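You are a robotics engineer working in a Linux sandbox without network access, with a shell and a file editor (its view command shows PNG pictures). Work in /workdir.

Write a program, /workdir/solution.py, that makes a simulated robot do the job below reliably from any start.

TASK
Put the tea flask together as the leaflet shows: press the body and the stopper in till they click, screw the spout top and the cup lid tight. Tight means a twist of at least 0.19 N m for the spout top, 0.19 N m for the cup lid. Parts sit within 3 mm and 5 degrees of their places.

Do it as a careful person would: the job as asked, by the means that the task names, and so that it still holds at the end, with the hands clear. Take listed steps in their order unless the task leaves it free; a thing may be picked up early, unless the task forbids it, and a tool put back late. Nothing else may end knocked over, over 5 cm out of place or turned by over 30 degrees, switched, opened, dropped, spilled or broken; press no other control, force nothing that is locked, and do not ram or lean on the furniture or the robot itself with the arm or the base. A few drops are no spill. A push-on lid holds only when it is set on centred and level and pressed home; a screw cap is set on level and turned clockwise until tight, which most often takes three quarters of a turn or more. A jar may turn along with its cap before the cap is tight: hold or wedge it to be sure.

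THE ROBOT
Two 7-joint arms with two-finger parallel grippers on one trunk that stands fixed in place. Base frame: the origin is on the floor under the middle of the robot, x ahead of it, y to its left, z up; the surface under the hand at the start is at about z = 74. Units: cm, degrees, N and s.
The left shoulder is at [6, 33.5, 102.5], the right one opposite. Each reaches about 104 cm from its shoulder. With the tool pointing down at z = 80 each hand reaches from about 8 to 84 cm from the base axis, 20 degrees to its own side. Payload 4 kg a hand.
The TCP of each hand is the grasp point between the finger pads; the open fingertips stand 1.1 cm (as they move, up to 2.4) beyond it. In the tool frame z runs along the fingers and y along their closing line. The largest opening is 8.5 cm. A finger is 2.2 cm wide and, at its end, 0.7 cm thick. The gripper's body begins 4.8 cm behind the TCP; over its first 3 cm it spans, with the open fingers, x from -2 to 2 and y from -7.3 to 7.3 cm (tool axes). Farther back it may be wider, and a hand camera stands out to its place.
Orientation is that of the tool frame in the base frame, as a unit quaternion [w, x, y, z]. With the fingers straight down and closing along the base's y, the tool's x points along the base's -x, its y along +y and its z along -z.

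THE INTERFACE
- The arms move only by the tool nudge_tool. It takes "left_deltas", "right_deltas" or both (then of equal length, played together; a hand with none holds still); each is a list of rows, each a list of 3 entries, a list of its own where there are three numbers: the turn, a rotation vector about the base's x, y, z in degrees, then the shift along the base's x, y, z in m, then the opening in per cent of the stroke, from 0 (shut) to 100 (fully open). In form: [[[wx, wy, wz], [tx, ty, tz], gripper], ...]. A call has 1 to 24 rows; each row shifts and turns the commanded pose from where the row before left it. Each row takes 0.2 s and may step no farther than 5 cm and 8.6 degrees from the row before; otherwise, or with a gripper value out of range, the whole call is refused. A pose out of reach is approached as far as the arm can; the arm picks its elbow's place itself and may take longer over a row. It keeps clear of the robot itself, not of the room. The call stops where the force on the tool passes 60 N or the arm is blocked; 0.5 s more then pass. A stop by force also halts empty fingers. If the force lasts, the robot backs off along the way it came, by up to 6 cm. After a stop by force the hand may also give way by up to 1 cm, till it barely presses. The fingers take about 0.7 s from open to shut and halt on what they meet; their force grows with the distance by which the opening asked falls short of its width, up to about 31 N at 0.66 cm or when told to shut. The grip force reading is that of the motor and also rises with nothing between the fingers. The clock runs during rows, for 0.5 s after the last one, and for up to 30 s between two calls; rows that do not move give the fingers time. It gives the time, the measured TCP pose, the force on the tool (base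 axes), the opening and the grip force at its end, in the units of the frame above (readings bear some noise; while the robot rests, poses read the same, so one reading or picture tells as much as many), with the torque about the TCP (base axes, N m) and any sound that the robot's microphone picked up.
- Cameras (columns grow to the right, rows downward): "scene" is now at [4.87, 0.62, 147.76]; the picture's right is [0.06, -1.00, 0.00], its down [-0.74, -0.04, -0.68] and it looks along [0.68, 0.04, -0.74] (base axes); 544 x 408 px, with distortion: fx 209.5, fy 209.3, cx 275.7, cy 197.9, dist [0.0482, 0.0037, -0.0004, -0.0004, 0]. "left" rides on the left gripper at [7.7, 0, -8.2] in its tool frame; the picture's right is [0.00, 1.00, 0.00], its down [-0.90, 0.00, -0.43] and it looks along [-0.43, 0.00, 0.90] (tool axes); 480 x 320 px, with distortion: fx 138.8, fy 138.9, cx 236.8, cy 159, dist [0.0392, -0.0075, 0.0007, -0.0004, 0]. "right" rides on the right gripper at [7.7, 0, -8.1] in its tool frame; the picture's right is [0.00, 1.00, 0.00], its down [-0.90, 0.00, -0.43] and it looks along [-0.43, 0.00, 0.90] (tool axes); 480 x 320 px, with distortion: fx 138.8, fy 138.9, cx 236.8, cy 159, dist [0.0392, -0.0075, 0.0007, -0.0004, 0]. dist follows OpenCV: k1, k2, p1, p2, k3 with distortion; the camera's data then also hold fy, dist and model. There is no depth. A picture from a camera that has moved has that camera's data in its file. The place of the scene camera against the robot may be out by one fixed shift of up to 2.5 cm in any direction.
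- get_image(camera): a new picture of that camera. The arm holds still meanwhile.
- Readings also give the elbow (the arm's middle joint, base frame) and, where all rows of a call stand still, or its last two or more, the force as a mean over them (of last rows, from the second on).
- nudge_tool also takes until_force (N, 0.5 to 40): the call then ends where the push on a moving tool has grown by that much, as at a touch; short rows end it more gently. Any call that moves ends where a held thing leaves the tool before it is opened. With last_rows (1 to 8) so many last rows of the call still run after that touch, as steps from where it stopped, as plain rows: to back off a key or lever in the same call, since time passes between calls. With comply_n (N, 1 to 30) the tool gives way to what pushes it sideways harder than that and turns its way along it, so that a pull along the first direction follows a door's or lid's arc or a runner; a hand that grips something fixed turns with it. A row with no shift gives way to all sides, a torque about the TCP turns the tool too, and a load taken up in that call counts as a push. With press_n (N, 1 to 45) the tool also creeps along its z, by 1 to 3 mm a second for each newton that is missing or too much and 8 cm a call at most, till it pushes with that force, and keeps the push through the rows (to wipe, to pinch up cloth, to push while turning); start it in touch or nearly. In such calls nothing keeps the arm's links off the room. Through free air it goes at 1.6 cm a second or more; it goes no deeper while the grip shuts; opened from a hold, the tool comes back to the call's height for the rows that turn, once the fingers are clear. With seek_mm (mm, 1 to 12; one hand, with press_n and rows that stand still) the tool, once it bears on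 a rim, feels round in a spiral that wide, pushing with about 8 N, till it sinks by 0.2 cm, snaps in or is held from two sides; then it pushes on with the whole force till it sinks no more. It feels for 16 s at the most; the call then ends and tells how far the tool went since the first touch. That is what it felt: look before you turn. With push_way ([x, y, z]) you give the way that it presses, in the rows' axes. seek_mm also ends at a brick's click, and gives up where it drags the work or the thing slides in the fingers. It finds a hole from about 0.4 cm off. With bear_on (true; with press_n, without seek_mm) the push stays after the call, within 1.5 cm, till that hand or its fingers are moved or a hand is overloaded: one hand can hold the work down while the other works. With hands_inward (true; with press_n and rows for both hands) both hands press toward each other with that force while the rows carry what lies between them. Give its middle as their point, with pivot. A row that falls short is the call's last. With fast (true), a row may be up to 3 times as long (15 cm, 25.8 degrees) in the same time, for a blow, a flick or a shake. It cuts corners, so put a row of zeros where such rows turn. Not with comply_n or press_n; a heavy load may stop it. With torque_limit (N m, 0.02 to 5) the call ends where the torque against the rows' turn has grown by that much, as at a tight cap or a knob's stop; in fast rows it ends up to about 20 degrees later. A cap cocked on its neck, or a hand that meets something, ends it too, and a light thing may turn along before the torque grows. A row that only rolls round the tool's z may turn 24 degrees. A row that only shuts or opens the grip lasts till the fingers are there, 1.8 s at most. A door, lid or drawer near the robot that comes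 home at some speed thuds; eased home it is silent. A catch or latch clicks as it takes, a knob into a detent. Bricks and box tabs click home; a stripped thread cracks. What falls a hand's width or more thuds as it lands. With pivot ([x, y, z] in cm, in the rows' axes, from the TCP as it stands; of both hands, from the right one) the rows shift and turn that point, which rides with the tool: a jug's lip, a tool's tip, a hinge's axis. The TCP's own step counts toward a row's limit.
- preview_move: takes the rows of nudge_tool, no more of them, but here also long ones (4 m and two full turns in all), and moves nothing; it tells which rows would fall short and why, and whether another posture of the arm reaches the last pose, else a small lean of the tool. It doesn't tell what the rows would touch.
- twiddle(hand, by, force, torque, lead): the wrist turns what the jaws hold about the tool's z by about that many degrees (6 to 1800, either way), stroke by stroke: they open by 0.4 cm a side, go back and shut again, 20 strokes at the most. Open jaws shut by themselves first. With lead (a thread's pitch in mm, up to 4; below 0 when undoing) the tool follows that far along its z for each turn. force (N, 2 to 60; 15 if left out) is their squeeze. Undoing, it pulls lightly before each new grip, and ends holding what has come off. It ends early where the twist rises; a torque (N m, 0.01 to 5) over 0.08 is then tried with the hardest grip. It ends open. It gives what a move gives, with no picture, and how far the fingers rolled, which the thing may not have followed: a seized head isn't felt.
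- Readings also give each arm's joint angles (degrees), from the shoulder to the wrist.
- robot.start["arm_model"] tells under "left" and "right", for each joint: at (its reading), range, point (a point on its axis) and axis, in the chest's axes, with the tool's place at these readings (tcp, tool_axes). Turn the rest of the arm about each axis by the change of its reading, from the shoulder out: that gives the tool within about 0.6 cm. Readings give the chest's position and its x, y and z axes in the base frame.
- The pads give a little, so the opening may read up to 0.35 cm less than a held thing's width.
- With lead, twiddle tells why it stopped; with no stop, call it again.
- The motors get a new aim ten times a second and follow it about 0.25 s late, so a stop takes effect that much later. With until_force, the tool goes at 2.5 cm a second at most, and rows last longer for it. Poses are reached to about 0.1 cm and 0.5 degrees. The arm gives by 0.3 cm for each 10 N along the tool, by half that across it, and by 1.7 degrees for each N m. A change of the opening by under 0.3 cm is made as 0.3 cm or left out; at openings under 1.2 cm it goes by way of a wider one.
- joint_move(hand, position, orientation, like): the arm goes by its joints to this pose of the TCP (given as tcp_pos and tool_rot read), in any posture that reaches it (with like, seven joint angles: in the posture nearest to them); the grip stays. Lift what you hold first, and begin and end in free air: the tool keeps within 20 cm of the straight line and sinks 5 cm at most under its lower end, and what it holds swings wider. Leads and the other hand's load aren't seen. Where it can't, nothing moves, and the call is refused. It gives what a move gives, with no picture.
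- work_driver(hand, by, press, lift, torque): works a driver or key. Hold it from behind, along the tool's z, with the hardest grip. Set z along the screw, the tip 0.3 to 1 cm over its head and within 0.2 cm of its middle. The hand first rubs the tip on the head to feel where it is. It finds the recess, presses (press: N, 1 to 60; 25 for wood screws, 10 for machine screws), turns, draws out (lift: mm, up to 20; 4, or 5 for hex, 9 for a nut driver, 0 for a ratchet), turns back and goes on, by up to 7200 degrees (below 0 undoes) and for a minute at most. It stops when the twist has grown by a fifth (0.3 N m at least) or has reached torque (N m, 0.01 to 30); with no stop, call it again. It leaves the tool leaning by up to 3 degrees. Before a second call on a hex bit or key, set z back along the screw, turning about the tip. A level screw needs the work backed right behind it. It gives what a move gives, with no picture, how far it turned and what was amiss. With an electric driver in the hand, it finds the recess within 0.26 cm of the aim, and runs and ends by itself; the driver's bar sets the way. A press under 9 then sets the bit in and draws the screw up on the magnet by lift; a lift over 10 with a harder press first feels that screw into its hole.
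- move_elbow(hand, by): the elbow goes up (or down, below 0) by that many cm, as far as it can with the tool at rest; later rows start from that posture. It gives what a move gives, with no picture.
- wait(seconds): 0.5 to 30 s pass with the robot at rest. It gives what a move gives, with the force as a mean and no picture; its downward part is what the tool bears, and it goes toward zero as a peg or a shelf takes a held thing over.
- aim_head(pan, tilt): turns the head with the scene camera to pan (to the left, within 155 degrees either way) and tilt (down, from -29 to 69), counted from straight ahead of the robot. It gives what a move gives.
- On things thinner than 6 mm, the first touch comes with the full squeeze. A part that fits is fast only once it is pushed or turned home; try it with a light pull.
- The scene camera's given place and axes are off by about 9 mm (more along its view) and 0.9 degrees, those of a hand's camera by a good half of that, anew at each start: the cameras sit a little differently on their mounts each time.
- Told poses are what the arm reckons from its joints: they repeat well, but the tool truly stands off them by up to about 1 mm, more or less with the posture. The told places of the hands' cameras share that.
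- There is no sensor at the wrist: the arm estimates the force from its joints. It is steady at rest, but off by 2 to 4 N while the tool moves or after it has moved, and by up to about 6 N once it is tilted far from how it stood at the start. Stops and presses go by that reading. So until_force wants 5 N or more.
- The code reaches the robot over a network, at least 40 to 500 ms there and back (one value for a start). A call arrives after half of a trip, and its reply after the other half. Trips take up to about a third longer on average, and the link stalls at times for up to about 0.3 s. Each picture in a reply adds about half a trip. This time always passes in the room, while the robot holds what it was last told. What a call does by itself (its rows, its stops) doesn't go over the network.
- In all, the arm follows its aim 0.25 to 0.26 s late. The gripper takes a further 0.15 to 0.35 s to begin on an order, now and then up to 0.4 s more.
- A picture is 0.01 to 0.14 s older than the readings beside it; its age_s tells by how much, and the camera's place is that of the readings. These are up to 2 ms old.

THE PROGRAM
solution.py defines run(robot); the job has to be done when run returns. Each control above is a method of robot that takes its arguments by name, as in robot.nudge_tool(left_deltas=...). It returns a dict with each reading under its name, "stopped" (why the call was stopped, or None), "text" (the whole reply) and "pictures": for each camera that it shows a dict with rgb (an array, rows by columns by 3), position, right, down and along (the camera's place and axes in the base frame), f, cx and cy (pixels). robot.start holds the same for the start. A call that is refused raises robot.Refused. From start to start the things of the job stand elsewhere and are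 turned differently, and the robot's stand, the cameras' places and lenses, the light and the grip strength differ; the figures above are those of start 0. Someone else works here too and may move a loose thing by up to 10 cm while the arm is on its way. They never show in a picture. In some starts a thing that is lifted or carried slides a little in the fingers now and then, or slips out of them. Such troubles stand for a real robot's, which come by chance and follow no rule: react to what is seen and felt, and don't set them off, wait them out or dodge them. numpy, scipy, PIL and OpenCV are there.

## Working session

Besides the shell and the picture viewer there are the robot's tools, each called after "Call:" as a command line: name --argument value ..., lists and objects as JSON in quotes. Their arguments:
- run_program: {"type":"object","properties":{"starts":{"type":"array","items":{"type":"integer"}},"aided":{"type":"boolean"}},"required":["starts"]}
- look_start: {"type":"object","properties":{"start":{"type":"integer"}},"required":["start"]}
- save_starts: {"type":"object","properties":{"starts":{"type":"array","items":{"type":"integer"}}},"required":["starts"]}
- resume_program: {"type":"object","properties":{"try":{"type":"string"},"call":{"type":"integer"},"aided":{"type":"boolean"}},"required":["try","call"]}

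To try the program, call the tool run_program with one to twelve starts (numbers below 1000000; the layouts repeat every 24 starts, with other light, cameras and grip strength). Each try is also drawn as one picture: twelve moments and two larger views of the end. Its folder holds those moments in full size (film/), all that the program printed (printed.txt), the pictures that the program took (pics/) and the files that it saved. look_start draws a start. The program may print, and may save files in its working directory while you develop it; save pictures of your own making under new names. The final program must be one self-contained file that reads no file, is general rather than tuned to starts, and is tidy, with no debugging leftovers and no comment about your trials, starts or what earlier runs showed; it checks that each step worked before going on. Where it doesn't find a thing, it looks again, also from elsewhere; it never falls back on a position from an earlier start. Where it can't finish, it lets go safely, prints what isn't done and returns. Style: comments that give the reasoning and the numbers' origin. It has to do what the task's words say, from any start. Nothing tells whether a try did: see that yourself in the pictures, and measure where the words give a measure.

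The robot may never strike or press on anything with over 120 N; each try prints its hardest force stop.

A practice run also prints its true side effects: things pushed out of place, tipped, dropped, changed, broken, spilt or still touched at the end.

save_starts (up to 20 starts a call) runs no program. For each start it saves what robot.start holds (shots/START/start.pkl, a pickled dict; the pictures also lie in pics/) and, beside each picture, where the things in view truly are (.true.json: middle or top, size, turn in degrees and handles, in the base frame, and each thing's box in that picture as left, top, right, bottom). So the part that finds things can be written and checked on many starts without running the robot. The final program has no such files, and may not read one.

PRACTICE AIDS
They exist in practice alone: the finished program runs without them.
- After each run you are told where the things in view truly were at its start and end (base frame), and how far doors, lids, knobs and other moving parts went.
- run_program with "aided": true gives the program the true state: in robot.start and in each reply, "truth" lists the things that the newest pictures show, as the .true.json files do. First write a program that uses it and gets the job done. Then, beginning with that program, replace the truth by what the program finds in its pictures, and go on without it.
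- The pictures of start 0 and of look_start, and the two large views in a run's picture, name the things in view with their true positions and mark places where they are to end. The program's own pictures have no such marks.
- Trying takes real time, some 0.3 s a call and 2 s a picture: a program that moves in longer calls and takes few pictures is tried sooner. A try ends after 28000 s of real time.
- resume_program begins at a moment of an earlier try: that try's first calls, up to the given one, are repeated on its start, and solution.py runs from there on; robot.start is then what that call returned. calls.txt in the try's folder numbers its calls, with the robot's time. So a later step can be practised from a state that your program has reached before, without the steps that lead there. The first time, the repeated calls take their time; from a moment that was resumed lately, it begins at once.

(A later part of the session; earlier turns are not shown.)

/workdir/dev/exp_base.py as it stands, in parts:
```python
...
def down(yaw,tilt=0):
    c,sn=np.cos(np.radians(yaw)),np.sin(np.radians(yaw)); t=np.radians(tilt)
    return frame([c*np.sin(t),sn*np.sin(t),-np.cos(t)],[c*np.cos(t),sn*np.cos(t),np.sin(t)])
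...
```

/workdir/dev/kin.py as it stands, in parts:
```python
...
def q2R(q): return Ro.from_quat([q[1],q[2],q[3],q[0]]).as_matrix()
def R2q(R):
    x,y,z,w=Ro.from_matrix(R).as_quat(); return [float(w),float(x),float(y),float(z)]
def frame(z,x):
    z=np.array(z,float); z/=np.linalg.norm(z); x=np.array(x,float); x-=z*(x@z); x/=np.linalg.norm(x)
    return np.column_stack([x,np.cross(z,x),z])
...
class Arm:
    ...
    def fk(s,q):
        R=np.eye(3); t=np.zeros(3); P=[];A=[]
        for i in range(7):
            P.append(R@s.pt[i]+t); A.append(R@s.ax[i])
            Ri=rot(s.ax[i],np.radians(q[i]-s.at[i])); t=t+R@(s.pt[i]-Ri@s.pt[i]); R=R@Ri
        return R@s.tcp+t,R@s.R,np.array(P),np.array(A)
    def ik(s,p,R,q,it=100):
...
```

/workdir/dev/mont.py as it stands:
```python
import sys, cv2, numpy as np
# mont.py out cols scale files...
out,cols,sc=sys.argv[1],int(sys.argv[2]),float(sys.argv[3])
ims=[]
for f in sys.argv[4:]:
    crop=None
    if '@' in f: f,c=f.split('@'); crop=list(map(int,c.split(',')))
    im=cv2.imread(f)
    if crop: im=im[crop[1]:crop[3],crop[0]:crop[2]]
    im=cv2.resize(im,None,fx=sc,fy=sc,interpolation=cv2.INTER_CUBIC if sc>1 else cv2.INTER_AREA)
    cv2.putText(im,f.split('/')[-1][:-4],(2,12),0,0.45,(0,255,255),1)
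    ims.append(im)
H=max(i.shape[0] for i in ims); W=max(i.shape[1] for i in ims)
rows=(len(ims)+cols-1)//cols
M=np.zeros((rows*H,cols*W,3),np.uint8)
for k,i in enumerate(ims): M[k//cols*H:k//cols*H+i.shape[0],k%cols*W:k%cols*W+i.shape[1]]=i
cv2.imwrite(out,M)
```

```bash
cd /workdir; head -22 runs/008_start4/printed.txt | cut -c1-230; grep -A9 "== stopper" runs/008_start4/printed.txt | cut -c1-200;  python3 dev/mont.py tmp/a.png 5 1.35 $(ls runs/008_start7/pics/*right.png | tail -10 | sed 's/$/@110,0,370,240/') $(ls runs/008_start4/pics/*right.png | tail -8 | sed 's/$/@110,0,370,240/')
```

```text
ik [ 4. 17. -9. 86.  3. 78. 47.] 3.363899443098399e-14
 r 5.5  [48.02, -24.98, 104.98] err [ 0.02  0.02 -0.02] [-0.1 -0.1 -0.2] F [0.9, 0.9, -1.7] T [-0.16, 0.08, -0.05] w 8.5 0.1 el [ 18. -33. 143.] q [  3.  17. -11.  86.   3.  78.  46.] 
ik [13. 19.  4. 82. -1. 79. -9.] 1.2900433194117836e-14
 l 14.3  [50.0, 25.0, 105.01] err [0.   0.   0.01] [ 0.2  0.1 -0.3] F [0.4, -0.3, 0.0] T [0.11, 0.05, 0.04] w 8.5 0.1 el [ 20.  30. 142.] q [12. 19.  3. 82. -1. 79. -9.] 
 r 17.1  [46.52, -7.39, 97.0] err [-0.06  0.01  0.  ] [-0.1  0.3 -0.1] F [0.2, 0.8, -0.1] T [-0.14, -0.15, -0.17] w 8.5 0.0 el [ 24. -43. 139.] q [-27.  30. -38. 128. -91.  36. 150.] 
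 r 22.6 stopped in row 7 (right hand): the arm was blocked (upper arm on something outside); the commanded pose is now the measured one [46.55, -7.37, 98.06] err [-0.03  0.03  1.06] [-4.7  0.8 -0.3] F [-0.3, -0.8, -0.3] T [-0.02, 
== flask boot
 l 24.8  [60.49, 5.46, 91.92] err [-0.01 -0.14 -0.08] [ 0.1 -0.  -0.3] F [-0.1, -2.7, -1.3] T [0.46, -0.1, 0.12] w 8.23 0.0 el [ 34.  20. 131.] q [26. 47. -2. 58.  2. 75. -8.] 
 l 26.1  [60.56, 5.54, 83.03] err [ 0.06 -0.06  0.03] [ 0.2 -0.  -0.3] F [0.4, 0.6, 0.9] T [-0.04, -0.06, 0.02] w 8.23 0.0 el [ 36.  19. 128.] q [26. 52. -2. 65.  2. 63. -8.] 
 l 27.2  [60.52, 5.52, 76.4] err [ 0.02 -0.08  0.  ] [ 0.2  0.1 -0.3] F [1.4, -0.8, -1.4] T [0.1, 0.23, 0.02] w 8.23 0.1 el [ 38.  18. 125.] q [26. 57. -2. 68.  2. 55. -8.] 
grip l 29.3  [60.44, 5.56, 76.38] err [-0.06 -0.04 -0.02] [ 0.2  0.1 -0.3] F [1.7, -0.3, -1.6] T [0.04, 0.31, 0.02] w 6.16 36.3 el [ 38.  18. 125.] q [26. 57. -2. 68.  2. 55. -8.] 
 l 30.8  [60.48, 5.56, 91.99] err [-0.02 -0.04 -0.01] [ 0.2  0.1 -0.3] F [0.2, -2.3, -1.2] T [0.3, -0.01, -0.01] w 6.16 36.1 el [ 34.  20. 131.] q [26. 47. -2. 58.  2. 75. -8.] 
 l 33.9  [54.04, 12.89, 105.4] err [ 0.05 -0.07 -0.03] [-0.   0.4 -0.6] F [0.7, -2.1, -0.4] T [0.22, -0.05, 0.01] w 6.16 35.6 el [ 24.  22. 139.] q [ 32.  30.  18.  65.  -9.  86. -85.] 
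 r 39.4 stopped in row 3 (right hand): the arm was blocked (upper arm on something outside); the commanded pose is now the measured one [49.17, -1.02, 97.46] err [-0.83 -3.02  0.46] [-2. -1.  3.] F [0.4, 0.3, -0.8] T [0.12, -0.22,
 l 40.8  [49.73, 1.13, 103.4] err [ 0.02 -0.08 -0.03] [-0.   0.3 -0.6] F [0.3, -0.3, -1.9] T [0.09, 0.06, -0.05] w 6.16 35.9 el [ 23.  17. 138.] q [ 44.  33.  16.  64.  -9.  84. -99.] ['the right upper arm leant on something, up t
 l 42.0  [49.71, 1.2, 108.59] err [-0.   -0.01 -0.04] [-0.1  0.2 -0.6] F [-1.3, -0.1, -0.5] T [-0.09, -0.17, 0.0] w 6.16 35.4 el [ 23.  17. 138.] q [  44.   33.   17.   55.   -9.   94. -100.] ['the right upper arm leant on somethi
 l 44.4  [54.03, 12.89, 105.38] err [ 0.04 -0.07 -0.05] [-0.1  0.2 -0.6] F [-0.6, -2.3, -0.7] T [0.29, -0.09, 0.09] w 6.16 35.3 el [ 24.  22. 139.] q [ 32.  30.  18.  66.  -9.  86. -85.] ['the right upper arm leant on something, u
 r 45.4 stopped in row 2 (right hand): the arm was blocked; the commanded pose is now the measured one [48.16, -3.48, 97.38] err [1.58 3.92 0.38] [-1.6 -1.   2.2] F [0.8, 0.3, 1.2] T [-0.18, -0.18, -0.13] w 8.5 0.0 el [ 29. -60.  
 l 48.4  [60.52, 5.51, 91.96] err [ 0.02 -0.09 -0.04] [ 0.3 -0.1 -0.3] F [2.2, -1.2, 0.6] T [0.14, 0.39, 0.13] w 6.16 35.6 el [ 34.  20. 131.] q [25. 47. -3. 58.  3. 75. -8.] ['the right upper arm leant on something, up to 12 N']
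 l 49.8  [60.53, 5.47, 76.37] err [ 0.03 -0.13 -0.08] [ 0.4  0.1 -0.8] F [0.2, -1.6, 3.1] T [0.2, 0.15, 0.06] w 6.16 36.0 el [ 38.  18. 125.] q [25. 57. -3. 68.  3. 55. -8.] ['the right upper arm leant on something, up to 10 N']
grip l 51.4  [60.5, 5.5, 76.39] err [ 0.   -0.1  -0.06] [ 0.4  0.1 -0.8] F [0.4, -1.2, -0.7] T [0.07, 0.08, 0.1] w 8.23 0.1 el [ 38.  18. 125.] q [25. 57. -3. 68.  3. 55. -8.] ['the right upper arm leant on something, up to 8 N']
 l 52.8  [60.5, 5.51, 89.98] err [ 0.   -0.09 -0.02] [ 0.4  0.1 -0.8] F [1.0, -0.3, -2.7] T [0.07, 0.11, 0.06] w 8.23 0.1 el [ 35.  20. 131.] q [25. 48. -3. 60.  3. 72. -8.] ['the right upper arm leant on something, up to 9 N']
== stopper
 l 82.7  [38.61, 4.68, 91.78] err [ 0.01 -0.02 -0.22] [ 0.3 -0.1 -0.6] F [0.0, -0.4, -0.6] T [0.08, 0.07, 0.02] w 4.45 0.1 el [ 21.  23. 141.] q [ 36.  25.  -7. 100.   4.  55. -24.] 
 l 84.0  [38.65, 4.68, 82.86] err [ 0.05 -0.02 -0.14] [ 0.2  0.1 -0.5] F [0.3, 0.6, -1.7] T [-0.08, -0.04, 0.08] w 4.45 0.2 el [ 25.  20. 138.] q [ 36.  33.  -6. 106.   5.  41. -25.] 
 l 85.1  [38.66, 4.65, 77.27] err [ 0.06 -0.05 -0.13] [ 0.4  0.1 -0.6] F [1.4, -1.0, -1.2] T [0.14, 0.17, 0.04] w 4.45 0.0 el [ 28.  17. 135.] q [ 38.  40.  -5. 108.   6.  32. -26.] 
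grip l 86.7  [38.69, 4.67, 77.22] err [ 0.09 -0.03 -0.18] [ 0.4  0.1 -0.7] F [1.5, -1.3, -1.2] T [0.16, 0.18, 0.05] w 0.0 29.4 el [ 28.  17. 135.] q [ 38.  40.  -5. 108.   6.  32. -26.] ['the right up
 l 88.2  [38.64, 4.67, 91.92] err [ 0.04 -0.03 -0.08] [ 0.2 -0.  -0.6] F [1.1, 0.1, -2.2] T [0.0, 0.17, -0.02] w 0.0 28.8 el [ 21.  23. 141.] q [ 36.  25.  -7. 100.   4.  56. -24.] ['the right upper a
 l 91.9  [54.02, 12.9, 105.42] err [ 0.03 -0.06 -0.01] [ 0.1  0.3 -0.7] F [0.1, -1.3, -0.6] T [0.16, 0.11, -0.02] w 0.0 29.1 el [ 24.  23. 139.] q [ 31.  30.  16.  66.  -8.  86. -86.] ['the right uppe
 r 92.8 stopped in row 2 (right hand): the arm was blocked; the commanded pose is now the measured one [48.67, -4.2, 97.49] err [-1.33 -6.2   0.49] [-3.5 -2.4  0.2] F [0.6, -0.4, -0.1] T [-0.15, -0.19
 l 94.2  [49.72, 1.12, 103.83] err [ 0.01 -0.09 -0.1 ] [ 0.1  0.2 -0.7] F [1.7, 1.7, -1.9] T [-0.24, 0.29, -0.06] w 0.0 29.1 el [ 23.  18. 138.] q [  43.   33.   14.   63.   -8.   85. -100.] ['the rig
 l 95.4  [49.73, 1.13, 109.0] err [ 0.02 -0.08 -0.13] [-0.   0.3 -0.7] F [1.3, -0.7, -1.3] T [0.01, 0.24, 0.06] w 0.0 29.3 el [ 23.  18. 138.] q [  42.   33.   14.   54.   -8.   94. -100.] ['the right
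```

View /workdir/tmp/a.png

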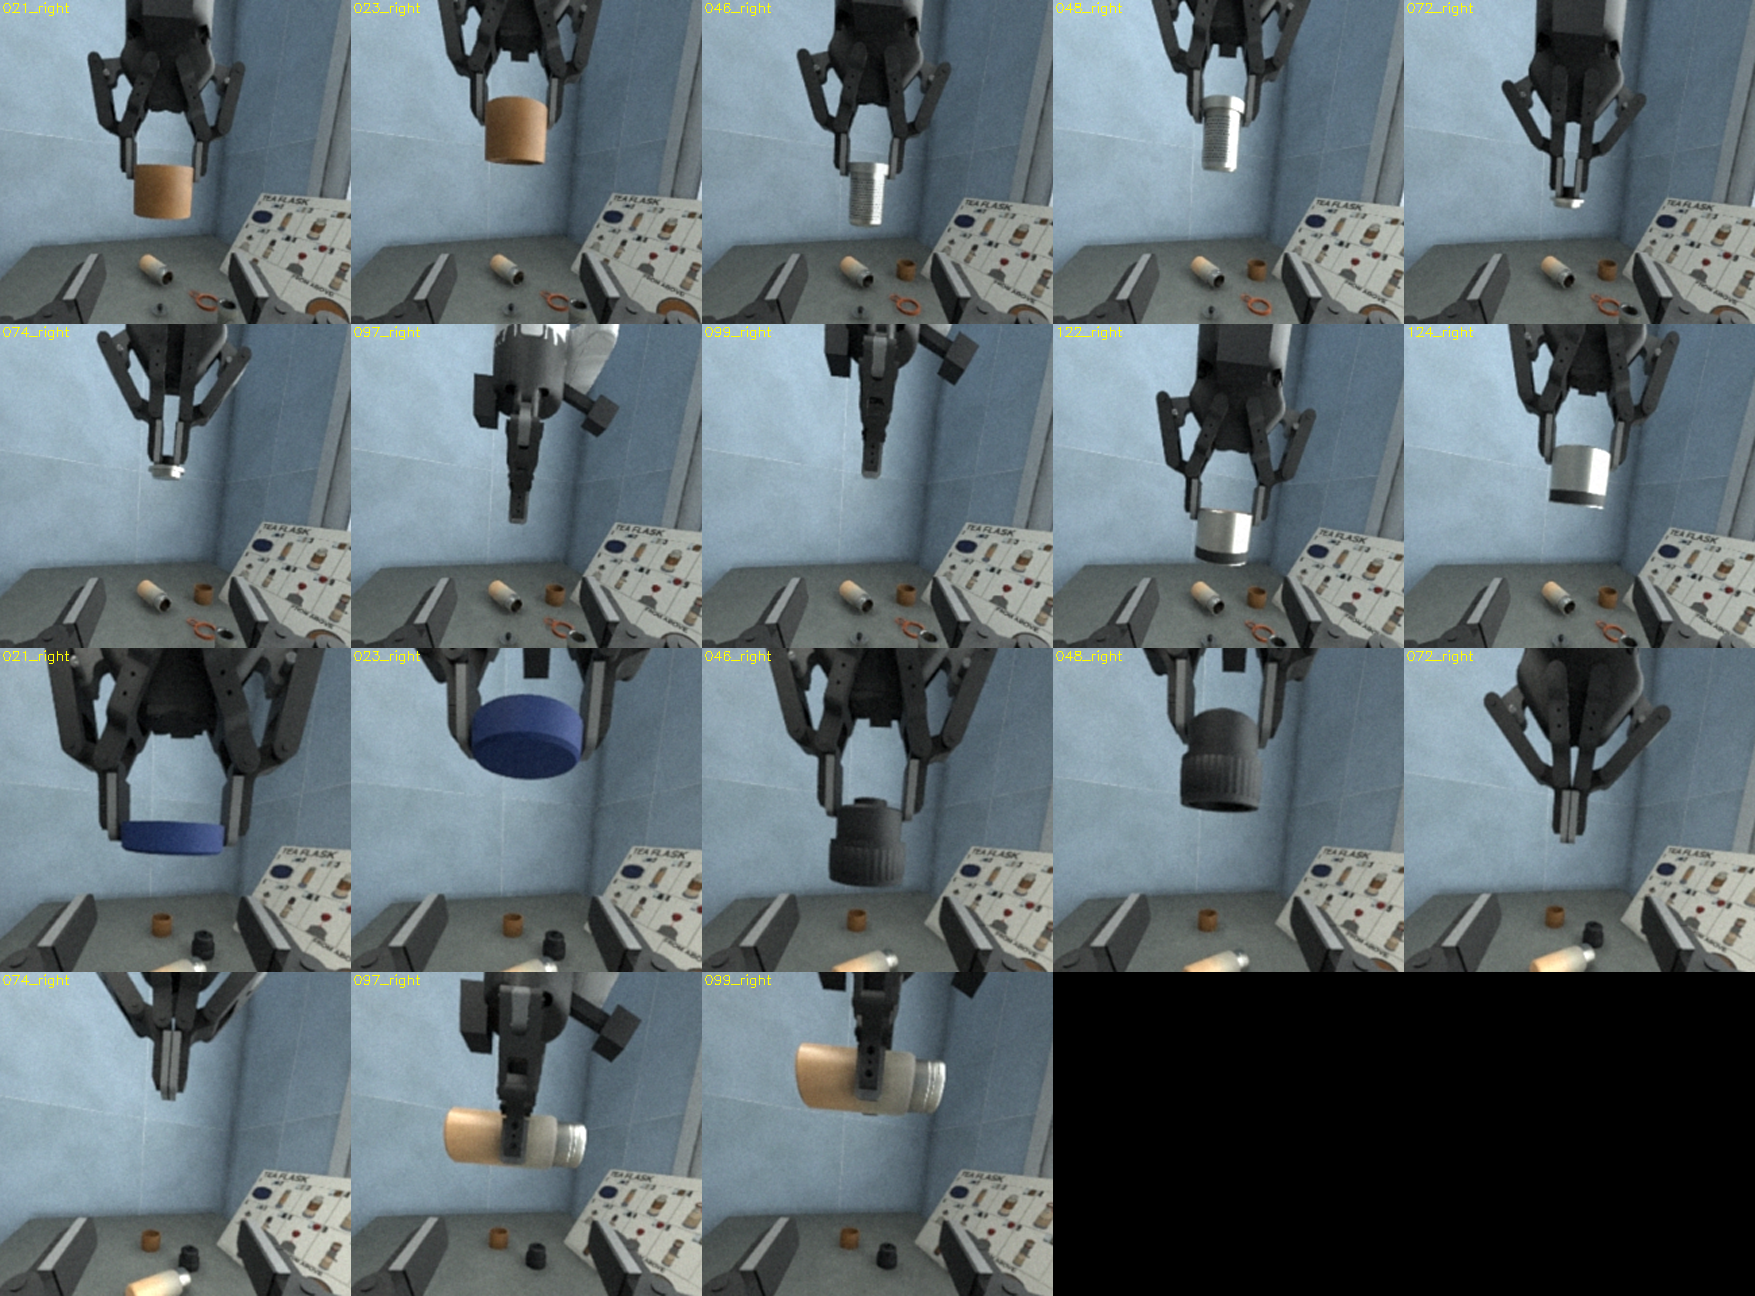

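```bash
cd /workdir; A=($(ls runs/008_start7/pics/*left.png | tail -20)); B=($(ls runs/008_start4/pics/*left.png | tail -16)); F=""; for i in 1 2 5 6 9 10 13 14 17 18; do F="$F ${A[$i]}@140,110,340,270"; done; for i in 1 2 5 6 9 13 14; do F="$F ${B[$i]}@140,110,340,270"; done; python3 dev/mont.py tmp/a.png 4 2.1 $F; grep -E "^grip|==" runs/008_start[47]/printed.txt | sed 's/.*printed.txt://' | awk '{ if ($1=="==") print; else {for(i=1;i<=NF;i++) if($i=="w") print $4,$5,$6,$(i+1),$(i+2)}}' | tr '\n' ';'
```

```text
== flask boot;[60.44, 5.56, 76.38] 6.16 36.3;[60.5, 5.5, 76.39] 8.23 0.1;== spout top;[66.85, 28.44, 80.51] 4.64 34.7;[66.86, 28.28, 80.42] 7.57 0.0;== stopper;[38.69, 4.67, 77.22] 0.0 29.4;[38.64, 4.61, 77.32] 4.45 0.1;== flask body;[56.19, 18.83, 76.5] 5.15 35.9;[56.21, 18.8, 76.48] 7.29 0.0;== cork sleeve;[75.3, 31.83, 79.26] 5.91 39.7;[75.24, 31.78, 79.3] 7.95 0.1;== tea basket;[66.43, 9.08, 80.99] 4.17 39.3;[66.34, 9.1, 81.08] 6.24 0.0;== strainer lid;[55.65, 18.3, 77.32] 1.2 40.3;[55.66, 18.35, 77.37] 5.6 0.1;== carry ring;[67.8, 17.62, 77.11] 0.0 30.0;[67.97, 17.72, 77.06] 7.48 0.1;== cup lid;[66.01, -4.55, 79.21] 5.49 40.0;[65.99, -4.63, 79.25] 7.56 0.0;
```

View /workdir/tmp/a.png

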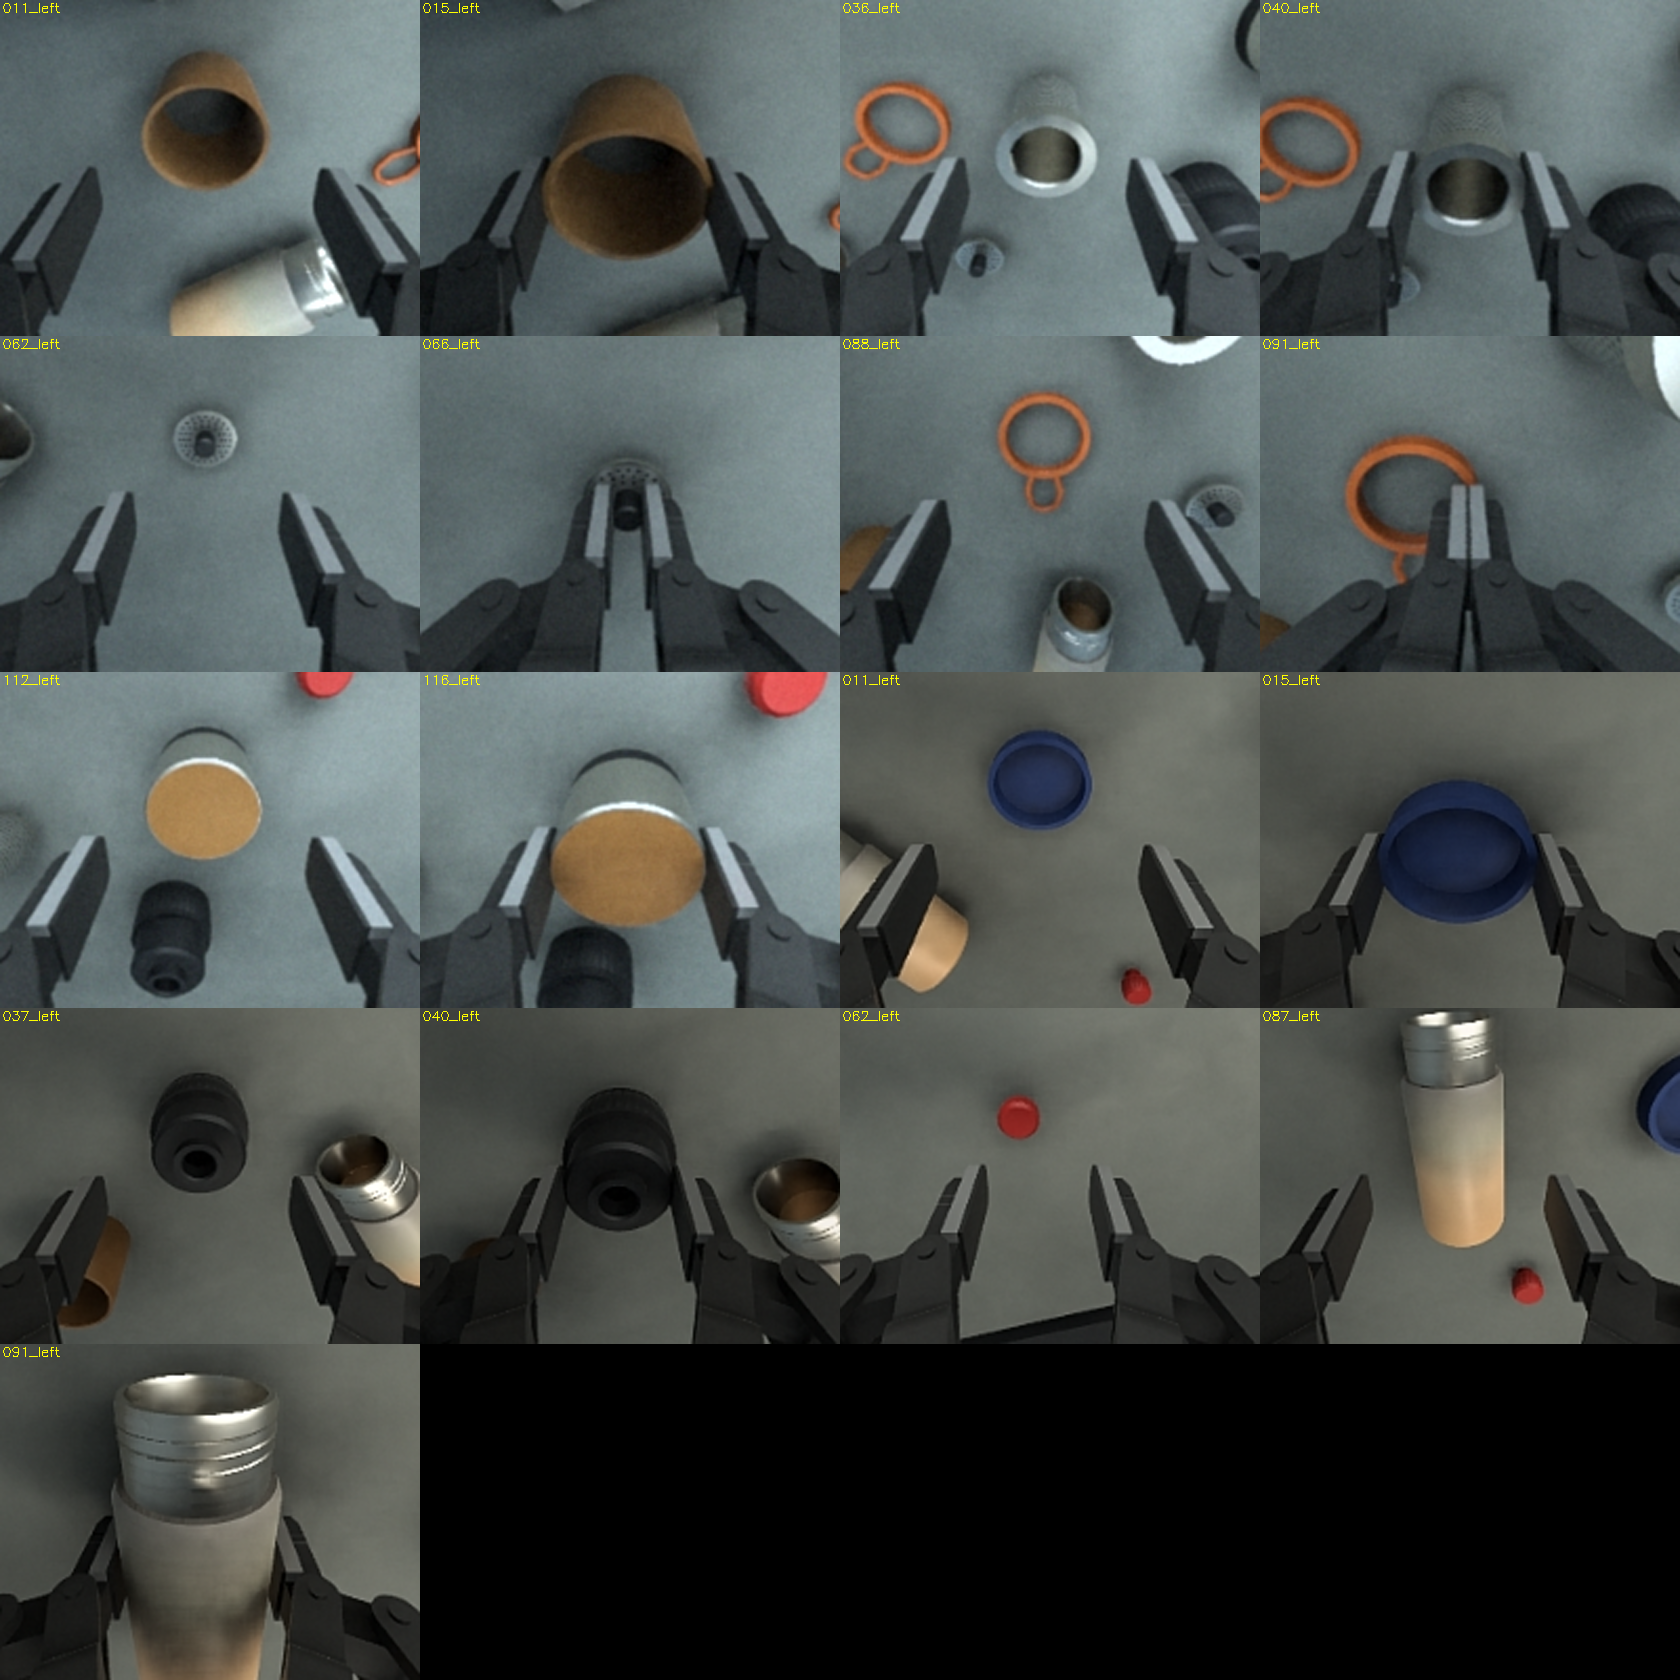

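```bash
cd /workdir; cat > tmp/t.py <<'E'
exec(open('dev/kin.py').read()); exec(open('dev/exp_base.py').read())
import pickle
np.set_printoptions(linewidth=200,suppress=True,precision=0)
d=pickle.load(open('shots/5/start.pkl','rb'))
a=Arm(d,'right')
for W,yaw in (([42,0,82.3],90),([45,0,82.3],70),([50,0,82.3],60),([45,5,82.3],60),([45,5,82.3],75),([42,5,82.3],90)):
  for tilt in (90,80):
    for q0 in ([20,60,0,110,70,-80,-20],[20,60,0,110,-90,80,160]):
        q,e=a.ik(np.array(W),down(yaw,tilt),q0)
        P=a.fk(q)[2]
        print(W,yaw,tilt,q,round(e,2),'elbow',P[3],'wrist',P[5])
  q,e=a.ik(np.array([W[0],W[1]-12,77]),down(yaw,0),[20,60,0,110,0,50,0]); print('   topdown',q)
E
python3 tmp/t.py
```

```text
[42, 0, 82.3] 90 90 [-15.  79. -23. 113.  97. -66.   8.] 0.0 elbow [ 46. -44. 110.] wrist [ 42. -31.  82.]
[42, 0, 82.3] 90 90 [-44. 113. -70. 112.   2.  18. 119.] 0.0 elbow [ 33. -61.  86.] wrist [ 42. -31.  82.]
[42, 0, 82.3] 90 80 [-12.  70. -21. 117.  92. -60.   5.] 0.0 elbow [ 45. -42. 117.] wrist [ 42. -30.  88.]
[42, 0, 82.3] 90 80 [ -9.  69. -17. 117. -89.  64. 175.] 5.45 elbow [ 45. -40. 118.] wrist [ 42. -30.  88.]
   topdown [ 18.  40. -18. 112.  23.  31.  39.]
[45, 0, 82.3] 70 90 [-19.  86. -30. 125.  71. -67.  35.] 0.0 elbow [ 46. -47. 106.] wrist [ 34. -29.  82.]
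[45, 0, 82.3] 70 90 [  29.   82.   24.  127. -129.  117.  175.] 8.57 elbow [ 43. -13. 108.] wrist [ 34. -29.  82.]
[45, 0, 82.3] 70 80 [-16.  77. -29. 129.  60. -61.  34.] 0.0 elbow [ 45. -45. 113.] wrist [ 35. -29.  88.]
[45, 0, 82.3] 70 80 [  35.   76.   32.  131. -130.  117.  175.] 1.39 elbow [ 40. -10. 113.] wrist [ 35. -29.  88.]
   topdown [ 19.  42. -13. 107.  15.  34.  28.]
[50, 0, 82.3] 60 90 [-17.  88. -33. 124.  59. -71.  41.] 0.0 elbow [ 46. -46. 104.] wrist [ 35. -27.  82.]
[50, 0, 82.3] 60 90 [  30.   80.   20.  125. -143.  117.  175.] 3.93 elbow [ 42. -13. 109.] wrist [ 34. -27.  82.]
[50, 0, 82.3] 60 80 [-14.  78. -33. 128.  47. -66.  38.] 0.0 elbow [ 46. -43. 112.] wrist [ 35. -26.  88.]
[50, 0, 82.3] 60 80 [  37.   75.   30.  130. -144.  114.  168.] 0.0 elbow [ 39.  -9. 113.] wrist [ 35. -26.  88.]
   topdown [ 19.  45. -10.  97.  12.  39.  25.]
[45, 5, 82.3] 60 90 [ -9.  93. -37. 128.  51. -78.  53.] 0.0 elbow [ 47. -40. 100.] wrist [ 30. -22.  82.]
[45, 5, 82.3] 60 90 [  40.   82.   16.  130. -154.  117.  175.] 6.47 elbow [ 38.  -6. 108.] wrist [ 29. -22.  82.]
[45, 5, 82.3] 60 80 [ -6.  83. -38. 133.  37. -74.  50.] 0.0 elbow [ 47. -38. 108.] wrist [ 30. -21.  88.]
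[45, 5, 82.3] 60 80 [  51.   77.   30.  135. -158.  117.  163.] 0.03 elbow [ 32.  -1. 112.] wrist [ 30. -21.  88.]
   topdown [ 27.  43. -10. 101.  11.  36.  17.]
[45, 5, 82.3] 75 90 [-11.  84. -30. 119.  70. -66.  29.] 0.0 elbow [ 47. -41. 107.] wrist [ 37. -25.  82.]
[45, 5, 82.3] 75 90 [  35.   80.   24.  121. -132.  117.  175.] 2.89 elbow [ 40. -10. 110.] wrist [ 37. -25.  82.]
[45, 5, 82.3] 75 80 [ -7.  74. -28. 124.  61. -61.  26.] 0.0 elbow [ 46. -39. 114.] wrist [ 37. -24.  88.]
[45, 5, 82.3] 75 80 [  37.   72.   28.  125. -130.  109.  174.] 0.0 elbow [ 38.  -9. 115.] wrist [ 37. -24.  88.]
   topdown [ 25.  44. -14. 101.  16.  37.  28.]
[42, 5, 82.3] 90 90 [ -9.  80. -25. 112.  90. -65.  10.] 0.0 elbow [ 47. -40. 110.] wrist [ 42. -26.  82.]
[42, 5, 82.3] 90 90 [  19.   75.   10.  113. -105.  102.  175.] 5.16 elbow [ 45. -20. 113.] wrist [ 42. -26.  82.]
[42, 5, 82.3] 90 80 [ -6.  71. -23. 116.  84. -59.   7.] 0.0 elbow [ 45. -37. 117.] wrist [ 42. -25.  88.]
[42, 5, 82.3] 90 80 [  27.   69.   20.  117. -109.   99.  175.] 1.83 elbow [ 41. -16. 118.] wrist [ 42. -25.  88.]
   topdown [ 24.  42. -18. 106.  21.  35.  35.]
```

```bash
cd /workdir; cat > dev/exp_base.py <<'E'
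class X:
    def __init__(s,robot):
        s.robot=robot; s.r=robot.start
        s.arms={h:Arm(robot.start,h) for h in ('left','right')} if 'arm_model' in robot.start else None
        s.g={h:(100 if s.r[h+'_finger_force']<5 else 0) for h in ('left','right')}
        s.cmd={h:s.pose(h) for h in ('left','right')}
        s.T={t['name']:t for t in robot.start.get('truth',[])}
    def upd(s,r):
        s.r=r
    def short(s,hand,tag=''):
        r=s.r; p,R=s.pose(hand); e=Ro.from_matrix(R@s.cmd[hand][1].T).as_rotvec(degrees=True)
        print(tag,hand[0],r['t'],r['stopped'] or '',r[hand+'_tcp_pos'],'err',(p-s.cmd[hand][0]).round(2),e.round(1),'F',r[hand+'_force'],'T',r[hand+'_ft_torque'],'w',r[hand+'_grip_width'],r[hand+'_finger_force'],'el',np.round(r[hand+'_elbow']),[l for l in r['text'].split('\n') if l!=r['stopped'] and not l.startswith(('t:','left_','right_','chest','head','left joints allow','right joints allow','hardest','stops so'))] or '')
    def pose(s,hand): return np.array(s.r[hand+'_tcp_pos']),q2R(s.r[hand+'_tool_rot'])
    def go(s,hand,p,R=None,g=None,step=4,tag='',settle=0,**kw):
        if g is not None: s.g[hand]=g
        if R is None: R=s.cmd[hand][1]
        s.cmd[hand]=(np.array(p,float),R)
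        for k in range(1+settle):
            p0,R0=s.pose(hand)
            w=Ro.from_matrix(R@R0.T).as_rotvec(degrees=True); d=np.array(p)-p0
            if k and np.linalg.norm(d)<0.03 and np.linalg.norm(w)<0.2: break
            n=int(max(1,np.ceil(np.linalg.norm(w)/8),np.ceil(np.linalg.norm(d)/step)))
            rows=[[list(w/n),list(d/n/100),s.g[hand]]]*n
            for i in range(0,n,24):
                s.r=s.robot.nudge_tool(**{hand+'_deltas':rows[i:i+24]},**kw)
                if s.r['stopped']: break
            s.short(hand,tag)
    def rel(s,hand,d,n=1,w=(0,0,0),tag='rel',**kw):
        s.r=s.robot.nudge_tool(**{hand+'_deltas':[[list(np.array(w)/n),list(np.array(d)/100/n),s.g[hand]]]*n},**kw); s.short(hand,tag)
    def grip(s,hand,cm):
        s.g[hand]=g=min(100,cm/8.5*100)
        s.r=s.robot.nudge_tool(**{hand+'_deltas':[[[0,0,0],[0,0,0],g]]*2}); s.short(hand,'grip')
    def jm(s,hand,p,R,q0=[20,40,0,70,0,60,0]):
        q,e=s.arms[hand].ik(np.array(p,float),R,q0)
        print('ik',q.round(),e)
        s.r=s.robot.joint_move(hand=hand,position=list(map(float,p)),orientation=R2q(R),like=list(q))
        s.cmd[hand]=(np.array(p,float),R)
        s.short(hand)
    def pic(s,cam,show=()):
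        r=s.robot.get_image(camera=cam)
        for t in r.get('truth',[]): s.T[t['name']]=t
        for n in show: print('   truth',n,s.T[n]['centre'],s.T[n]['tilt'],s.T[n]['yaw'],s.T[n]['foot_top_z'])
        return r
def down(yaw,tilt=0):
    c,sn=np.cos(np.radians(yaw)),np.sin(np.radians(yaw)); t=np.radians(tilt)
    return frame([c*np.sin(t),sn*np.sin(t),-np.cos(t)],[c*np.cos(t),sn*np.cos(t),np.sin(t)])
def uv(yaw): return np.array([np.cos(np.radians(yaw)),np.sin(np.radians(yaw)),0])
def tip(w): return 1.1+np.sqrt(5.75**2-(w/2-0.55)**2)-4.4
E
cat > dev/exp3.py <<'E'
GR={'flask boot':(6.2,0.3),'cork sleeve':(5.9,3.3),'carry ring':(5.4,0.15),'tea basket':(4.2,4.9),'strainer lid':(1.2,1.1),'spout top':(5.5,1.2),'stopper':(2.4,1.0),'cup lid':(5.5,2.2),'flask body':(5.2,0.55)}
def pick(x,h,n,yaw):
    w,zt=GR[n]
    def where():
        c=np.array(x.T[n]['centre'])
        if n=='carry ring': c=c-1.55*uv(x.T[n]['yaw'])
        if n=='flask body': c=c+1.7*uv(x.T[n]['yaw'])
        return c
    c=where(); print('== pick',n)
    x.go(h,[c[0],c[1],87],down(yaw),g=min(100,(w+2)/8.5*100)); x.pic(h,[n]); c=where()
    x.go(h,[c[0],c[1],83],down(yaw))
    x.go(h,[c[0],c[1],74+zt+tip(w)],settle=2); x.grip(h,0); x.pic(h,[n])
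    x.go(h,[c[0],c[1],74+zt+tip(w)+8]); return zt+tip(w)
def put(x,h,n,xy,yaw,dz):
    x.go(h,[xy[0],xy[1],74+dz+8],down(yaw)); x.go(h,[xy[0],xy[1],74+dz+0.5],settle=1); x.rel(h,[0,0,-0.55],2)
    x.grip(h,GR[n][0]+2); x.rel(h,[0,0,9],3); x.pic(h,[n])
def run(robot):
    x=X(robot); W=np.array([42,0.])
    x.jm('right',[50,-25,100],down(20)); x.jm('left',[50,28,100],down(-10)); x.pic('scene')
    dz=pick(x,'right','flask boot',20); put(x,'right','flask boot',W,40,dz)
    dz=pick(x,'right','stopper',20); put(x,'right','stopper',[56,-9],20,dz)
    x.go('right',[50,-25,95],down(20))
    dz=pick(x,'left','flask body',x.T['flask body']['yaw']); put(x,'left','flask body',[46,13],10,dz)
    x.go('left',[50,30,100],down(-10))
    dz=pick(x,'right','flask body',x.T['flask body']['yaw'])
    x.go('right',[45,-10,100],down(60))
    x.jm('right',[42,-8,97],down(90,90),[-15,70,-23,113,97,-66,8]); x.pic('right',['flask body']); x.pic('scene',['flask body','flask boot'])
    x.go('right',[42,0,86],settle=2); x.pic('scene',['flask body','flask boot']); x.pic('right')
E
cat dev/kin.py dev/exp_base.py dev/exp3.py > solution.py
```

```text
(no output)
```

Call:
run_program --starts '[7]' --aided true

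```text
start 7: the program ran to its end; ended at 96 s after 71 calls; force stops 0; side effects: none; picture: runs/009_start7/film.png
truly, at the start (base frame, cm): flask boot middle [72.6, -19.4, 74.8], turned 106.0 degrees; cork sleeve middle [75.3, 31.8, 76.4], turned 22.0 degrees; carry ring middle [67.3, 19.3, 74.4], turned 112.0 degrees; tea basket middle [66.5, 9.1, 77.0], turned -74.0 degrees; strainer lid middle [55.8, 18.4, 75.0], turned 69.0 degrees; flask body middle [59.4, 33.7, 76.6], turned -83.0 degrees; spout top middle [55.9, 1.6, 76.8], turned -166.0 degrees; stopper middle [69.6, -11.9, 75.0], turned 131.0 degrees; cup lid middle [66.1, -4.5, 76.4], turned 133.0 degrees
truly, at the end (base frame, cm): flask boot middle [42.0, -0.1, 74.8], turned 126.0 degrees; cork sleeve middle [75.3, 31.8, 76.4], turned 22.0 degrees; carry ring middle [67.3, 19.3, 74.4], turned 112.0 degrees; tea basket middle [66.5, 9.1, 77.0], turned -74.0 degrees; strainer lid middle [55.8, 18.4, 75.0], turned 69.0 degrees; flask body middle [45.0, 9.2, 76.6], turned 100.0 degrees; spout top middle [55.9, 1.6, 76.8], turned -166.0 degrees; stopper middle [55.9, -9.0, 75.0], turned 117.0 degrees; cup lid middle [66.1, -4.5, 76.4], turned 133.0 degrees
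, -0.07] w 7.28 0.1 el [ 25.  21. 138.] 
   truth flask body [44.3, 13.0, 76.6] 90 100.0 [73.6, 79.6]
 l 71.0  [49.96, 30.02, 99.98] err [-0.04  0.02 -0.02] [ 0.1 -0.1 -0.2] F [0.1, -0.2, -1.0] T [0.11, -0.11, -0.11] w 7.28 0.2 el [ 20.  31. 142.] 
== pick flask body
 r 74.6  [43.98, 14.51, 86.96] err [-0.02 -0.16 -0.04] [ 0.3 -0.1 -0. ] F [-1.9, 1.3, 2.3] T [-0.17, -0.33, -0.11] w 7.2 0.1 el [ 30. -12. 129.] 
   truth flask body [44.3, 13.0, 76.6] 90 100.0 [73.6, 79.6]
 r 75.6  [43.95, 14.71, 83.01] err [-0.05  0.04  0.01] [-0.2  0.1 -0.1] F [-1.6, 1.8, 0.9] T [-0.3, -0.38, -0.02] w 7.2 0.1 el [ 31. -10. 128.] 
 r 77.4  [43.98, 14.52, 76.39] err [-0.02 -0.15 -0.23] [-0.2  0.1 -0.2] F [-1.0, 2.9, 0.7] T [-0.43, -0.36, -0.09] w 7.2 0.0 el [ 33.  -9. 125.] 
 r 79.0  [44.05, 14.9, 76.85] err [0.05 0.23 0.23] [ 0.2 -0.1  0.1] F [-2.4, 1.3, 3.1] T [-0.16, -0.5, -0.17] w 7.2 0.0 el [ 33.  -9. 125.] 
 r 79.8  [43.99, 14.61, 76.56] err [-0.01 -0.06 -0.06] [ 0.2 -0.1  0.1] F [-0.3, 1.7, 0.8] T [-0.21, -0.22, -0.01] w 7.2 0.1 el [ 33.  -9. 125.] 
grip r 81.6  [44.04, 14.6, 76.58] err [ 0.04 -0.07 -0.04] [-0.2 -0.1 -0.2] F [-0.9, 1.6, 2.5] T [-0.26, -0.26, -0.09] w 0.0 31.1 el [ 32.  -9. 125.] 
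   truth flask body [45.0, 9.2, 76.6] 90 100.0 [72.9, 80.3]
 r 82.8  [43.98, 14.75, 84.67] err [-0.02  0.08  0.05] [-0.   0.2  0.4] F [-0.4, 1.0, 1.3] T [-0.1, -0.22, -0.18] w 0.0 30.8 el [ 31. -11. 128.] 
 r 85.0  [45.03, -10.03, 100.06] err [ 0.03 -0.03  0.06] [ 0.2 -0.4 -0.4] F [-2.0, -1.9, 1.1] T [0.22, -0.44, -0.2] w 0.0 30.8 el [ 21. -28. 142.] 
ik [-33.  59. -33. 121. 108. -65. -12.] 3.311379962796476e-14
 r 92.6  [41.97, -8.02, 97.01] err [-0.03 -0.02  0.01] [ 0. -0.  0.] F [-2.9, 1.0, 1.9] T [-0.34, -0.25, -0.38] w 0.0 30.5 el [ 36. -53. 124.] 
   truth flask body [45.0, 9.2, 76.6] 90 100.0 [72.9, 80.3]
   truth flask body [45.0, 9.2, 76.6] 90 100.0 [72.9, 80.3]
   truth flask boot [42.0, -0.1, 74.8] 0 126.0 [74.0, 75.6]
 r 94.2  [42.05, 0.08, 85.95] err [ 0.05  0.08 -0.05] [ 0.1 -0.1  0.2] F [-2.7, -0.5, 3.2] T [-0.49, -0.18, -0.31] w 0.0 30.7 el [ 44. -49. 112.] 
 r 94.9  [41.99, -0.08, 86.0] err [-0.01 -0.08  0.  ] [ 0.   0.2 -0.5] F [-2.0, -0.3, 2.6] T [-0.49, -0.18, -0.09] w 0.0 30.8 el [ 44. -49. 112.] 
 r 95.7  [41.97, 0.01, 86.01] err [-0.03  0.01  0.01] [0.  0.  0.2] F [-3.5, 1.2, 3.3] T [-0.49, -0.06, -0.39] w 0.0 31.7 el [ 44. -49. 112.] 
   truth flask body [45.0, 9.2, 76.6] 90 100.0 [72.9, 80.3]
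   truth flask boot [42.0, -0.1, 74.8] 0 126.0 [74.0, 75.6]
```

```bash
cd /workdir; python3 - <<'E'
s=open('dev/exp3.py').read()
s=s.replace("c=c+1.7*uv(x.T[n]['yaw'])","c=c+1.7*uv(yaw)")
s=s.replace("dz=pick(x,'right','flask body',x.T['flask body']['yaw'])","dz=pick(x,'right','flask body',10)")
s=s.replace("x.go('right',[42,0,86],settle=2); x.pic('scene',['flask body','flask boot']); x.pic('right')","""x.go('left',[42,12,95],down(-90+0,0)); 
    x.go('right',[42,0,84.5],settle=2); x.pic('scene',['flask body','flask boot']); x.pic('right'); x.pic('left')
    for i in range(16):
        x.rel('right',[0,0,-0.2],1)
        if x.r['right_force'][2]>35: break
    x.pic('scene',['flask body','flask boot']); x.pic('left')""").replace("x.go('left',[42,12,95],down(-90+0,0)); ","x.go('left',[45,20,88],down(-30,0)); ")
open('dev/exp3.py','w').write(s)
E
cat dev/kin.py dev/exp_base.py dev/exp3.py > solution.py
```

```text
(no output)
```

Call:
run_program --starts '[7]' --aided true

```text
start 7: the program ran to its end; ended at 116 s after 91 calls; force stops 0; side effects: fl body is still touched; picture: runs/010_start7/film.png
truly, at the start (base frame, cm): flask boot middle [72.6, -19.4, 74.8], turned 106.0 degrees; cork sleeve middle [75.3, 31.8, 76.4], turned 22.0 degrees; carry ring middle [67.3, 19.3, 74.4], turned 112.0 degrees; tea basket middle [66.5, 9.1, 77.0], turned -74.0 degrees; strainer lid middle [55.8, 18.4, 75.0], turned 69.0 degrees; flask body middle [59.4, 33.7, 76.6], turned -83.0 degrees; spout top middle [55.9, 1.6, 76.8], turned -166.0 degrees; stopper middle [69.6, -11.9, 75.0], turned 131.0 degrees; cup lid middle [66.1, -4.5, 76.4], turned 133.0 degrees
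truly, at the end (base frame, cm): flask boot middle [41.8, 0.1, 74.8], turned 123.0 degrees; cork sleeve middle [75.3, 31.8, 76.4], turned 22.0 degrees; carry ring middle [67.3, 19.3, 74.4], turned 112.0 degrees; tea basket middle [66.5, 9.1, 77.0], turned -74.0 degrees; strainer lid middle [55.8, 18.4, 75.0], turned 69.0 degrees; flask body middle [41.8, 0.1, 80.6], turned -102.0 degrees; spout top middle [55.9, 1.6, 76.8], turned -166.0 degrees; stopper middle [55.9, -8.9, 75.0], turned 129.0 degrees; cup lid middle [66.1, -4.5, 76.4], turned 133.0 degrees
93, -0.05, 84.26] err [-0.07 -0.05 -0.24] [ 0. -0.  0.] F [-2.6, 2.7, 2.5] T [-0.61, -0.22, -0.32] w 5.07 39.1 el [ 44. -49. 110.] 
rel r 105.4  [41.98, -0.06, 84.08] err [-0.02 -0.06 -0.42] [ 0. -0.  0.] F [-2.7, 2.4, 1.4] T [-0.41, -0.2, -0.17] w 5.07 39.0 el [ 44. -49. 110.] 
rel r 106.2  [41.96, -0.02, 83.84] err [-0.04 -0.02 -0.66] [ 0. -0.  0.] F [-2.4, 2.5, 0.6] T [-0.36, -0.01, -0.2] w 5.07 38.7 el [ 44. -49. 110.] 
rel r 106.9  [41.97, -0.04, 83.7] err [-0.03 -0.04 -0.8 ] [ 0. -0.  0.] F [-2.9, 3.5, 0.0] T [-0.3, -0.09, -0.1] w 5.07 39.0 el [ 44. -49. 109.] 
rel r 107.7  [41.97, -0.05, 83.49] err [-0.03 -0.05 -1.01] [ 0. -0.  0.] F [-2.5, 2.5, 0.8] T [-0.35, -0.02, -0.03] w 5.07 39.0 el [ 44. -49. 109.] 
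rel r 108.5  [41.98, -0.03, 83.24] err [-0.02 -0.03 -1.26] [ 0. -0.  0.] F [-1.4, 2.2, 2.4] T [-0.65, -0.17, -0.07] w 5.07 39.2 el [ 44. -49. 109.] 
rel r 109.2  [42.0, -0.04, 83.08] err [ 0.   -0.04 -1.42] [0.  0.  0.2] F [-1.0, 2.1, 2.2] T [-0.61, -0.29, 0.12] w 5.07 39.3 el [ 44. -49. 109.] 
rel r 110.0  [41.99, -0.05, 82.82] err [-0.01 -0.05 -1.68] [ 0. -0.  0.] F [-1.3, 2.0, 2.4] T [-0.63, -0.19, -0.1] w 5.07 38.9 el [ 45. -49. 108.] 
rel r 110.8  [41.97, -0.04, 82.68] err [-0.03 -0.04 -1.82] [ 0. -0.  0.] F [-0.5, 1.3, 1.8] T [-0.67, -0.12, 0.07] w 5.07 38.6 el [ 45. -49. 108.] 
rel r 111.5  [41.99, -0.02, 82.55] err [-0.01 -0.02 -1.95] [-0.1  0.1  0.1] F [-0.6, 1.7, 3.8] T [-0.51, -0.1, -0.02] w 5.07 38.7 el [ 45. -49. 108.] 
rel r 112.3  [41.98, -0.01, 82.53] err [-0.02 -0.01 -1.97] [ 0. -0.  0.] F [-0.8, 1.4, 6.5] T [-0.57, -0.09, -0.03] w 5.07 39.4 el [ 45. -49. 108.] 
rel r 113.1  [41.97, 0.0, 82.51] err [-0.03  0.   -1.99] [-0.1  0.1  0.2] F [-0.9, 0.7, 10.2] T [-0.64, -0.11, -0.03] w 5.07 39.2 el [ 45. -49. 108.] 
rel r 113.8  [41.97, 0.03, 82.5] err [-0.03  0.03 -2.  ] [ 0.1 -0.2  0.1] F [-1.0, 0.1, 13.7] T [-0.68, -0.1, -0.03] w 5.07 39.4 el [ 45. -49. 108.] 
rel r 114.6  [41.93, 0.0, 82.47] err [-0.07  0.   -2.03] [ 0.3 -0.2  0.1] F [-0.6, 0.2, 16.9] T [-0.6, -0.08, 0.02] w 5.07 39.5 el [ 45. -49. 108.] 
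rel r 115.4  [41.95, 0.11, 82.4] err [-0.05  0.11 -2.1 ] [ 0.1 -0.2  0.1] F [-1.2, 2.6, 19.7] T [-0.8, -0.11, -0.1] w 5.07 38.9 el [ 45. -49. 108.] ['heard: snap']
rel r 116.1  [41.94, 0.12, 82.39] err [-0.06  0.12 -2.11] [ 0.1 -0.2  0.1] F [-1.5, 1.6, 23.6] T [-0.89, -0.06, -0.07] w 5.07 39.5 el [ 45. -49. 108.] 
   truth flask body [41.8, 0.0, 80.6] 1 -102.0 [74.4, 86.8]
   truth flask boot [41.8, 0.1, 74.8] 0 123.0 [74.0, 75.6]
```

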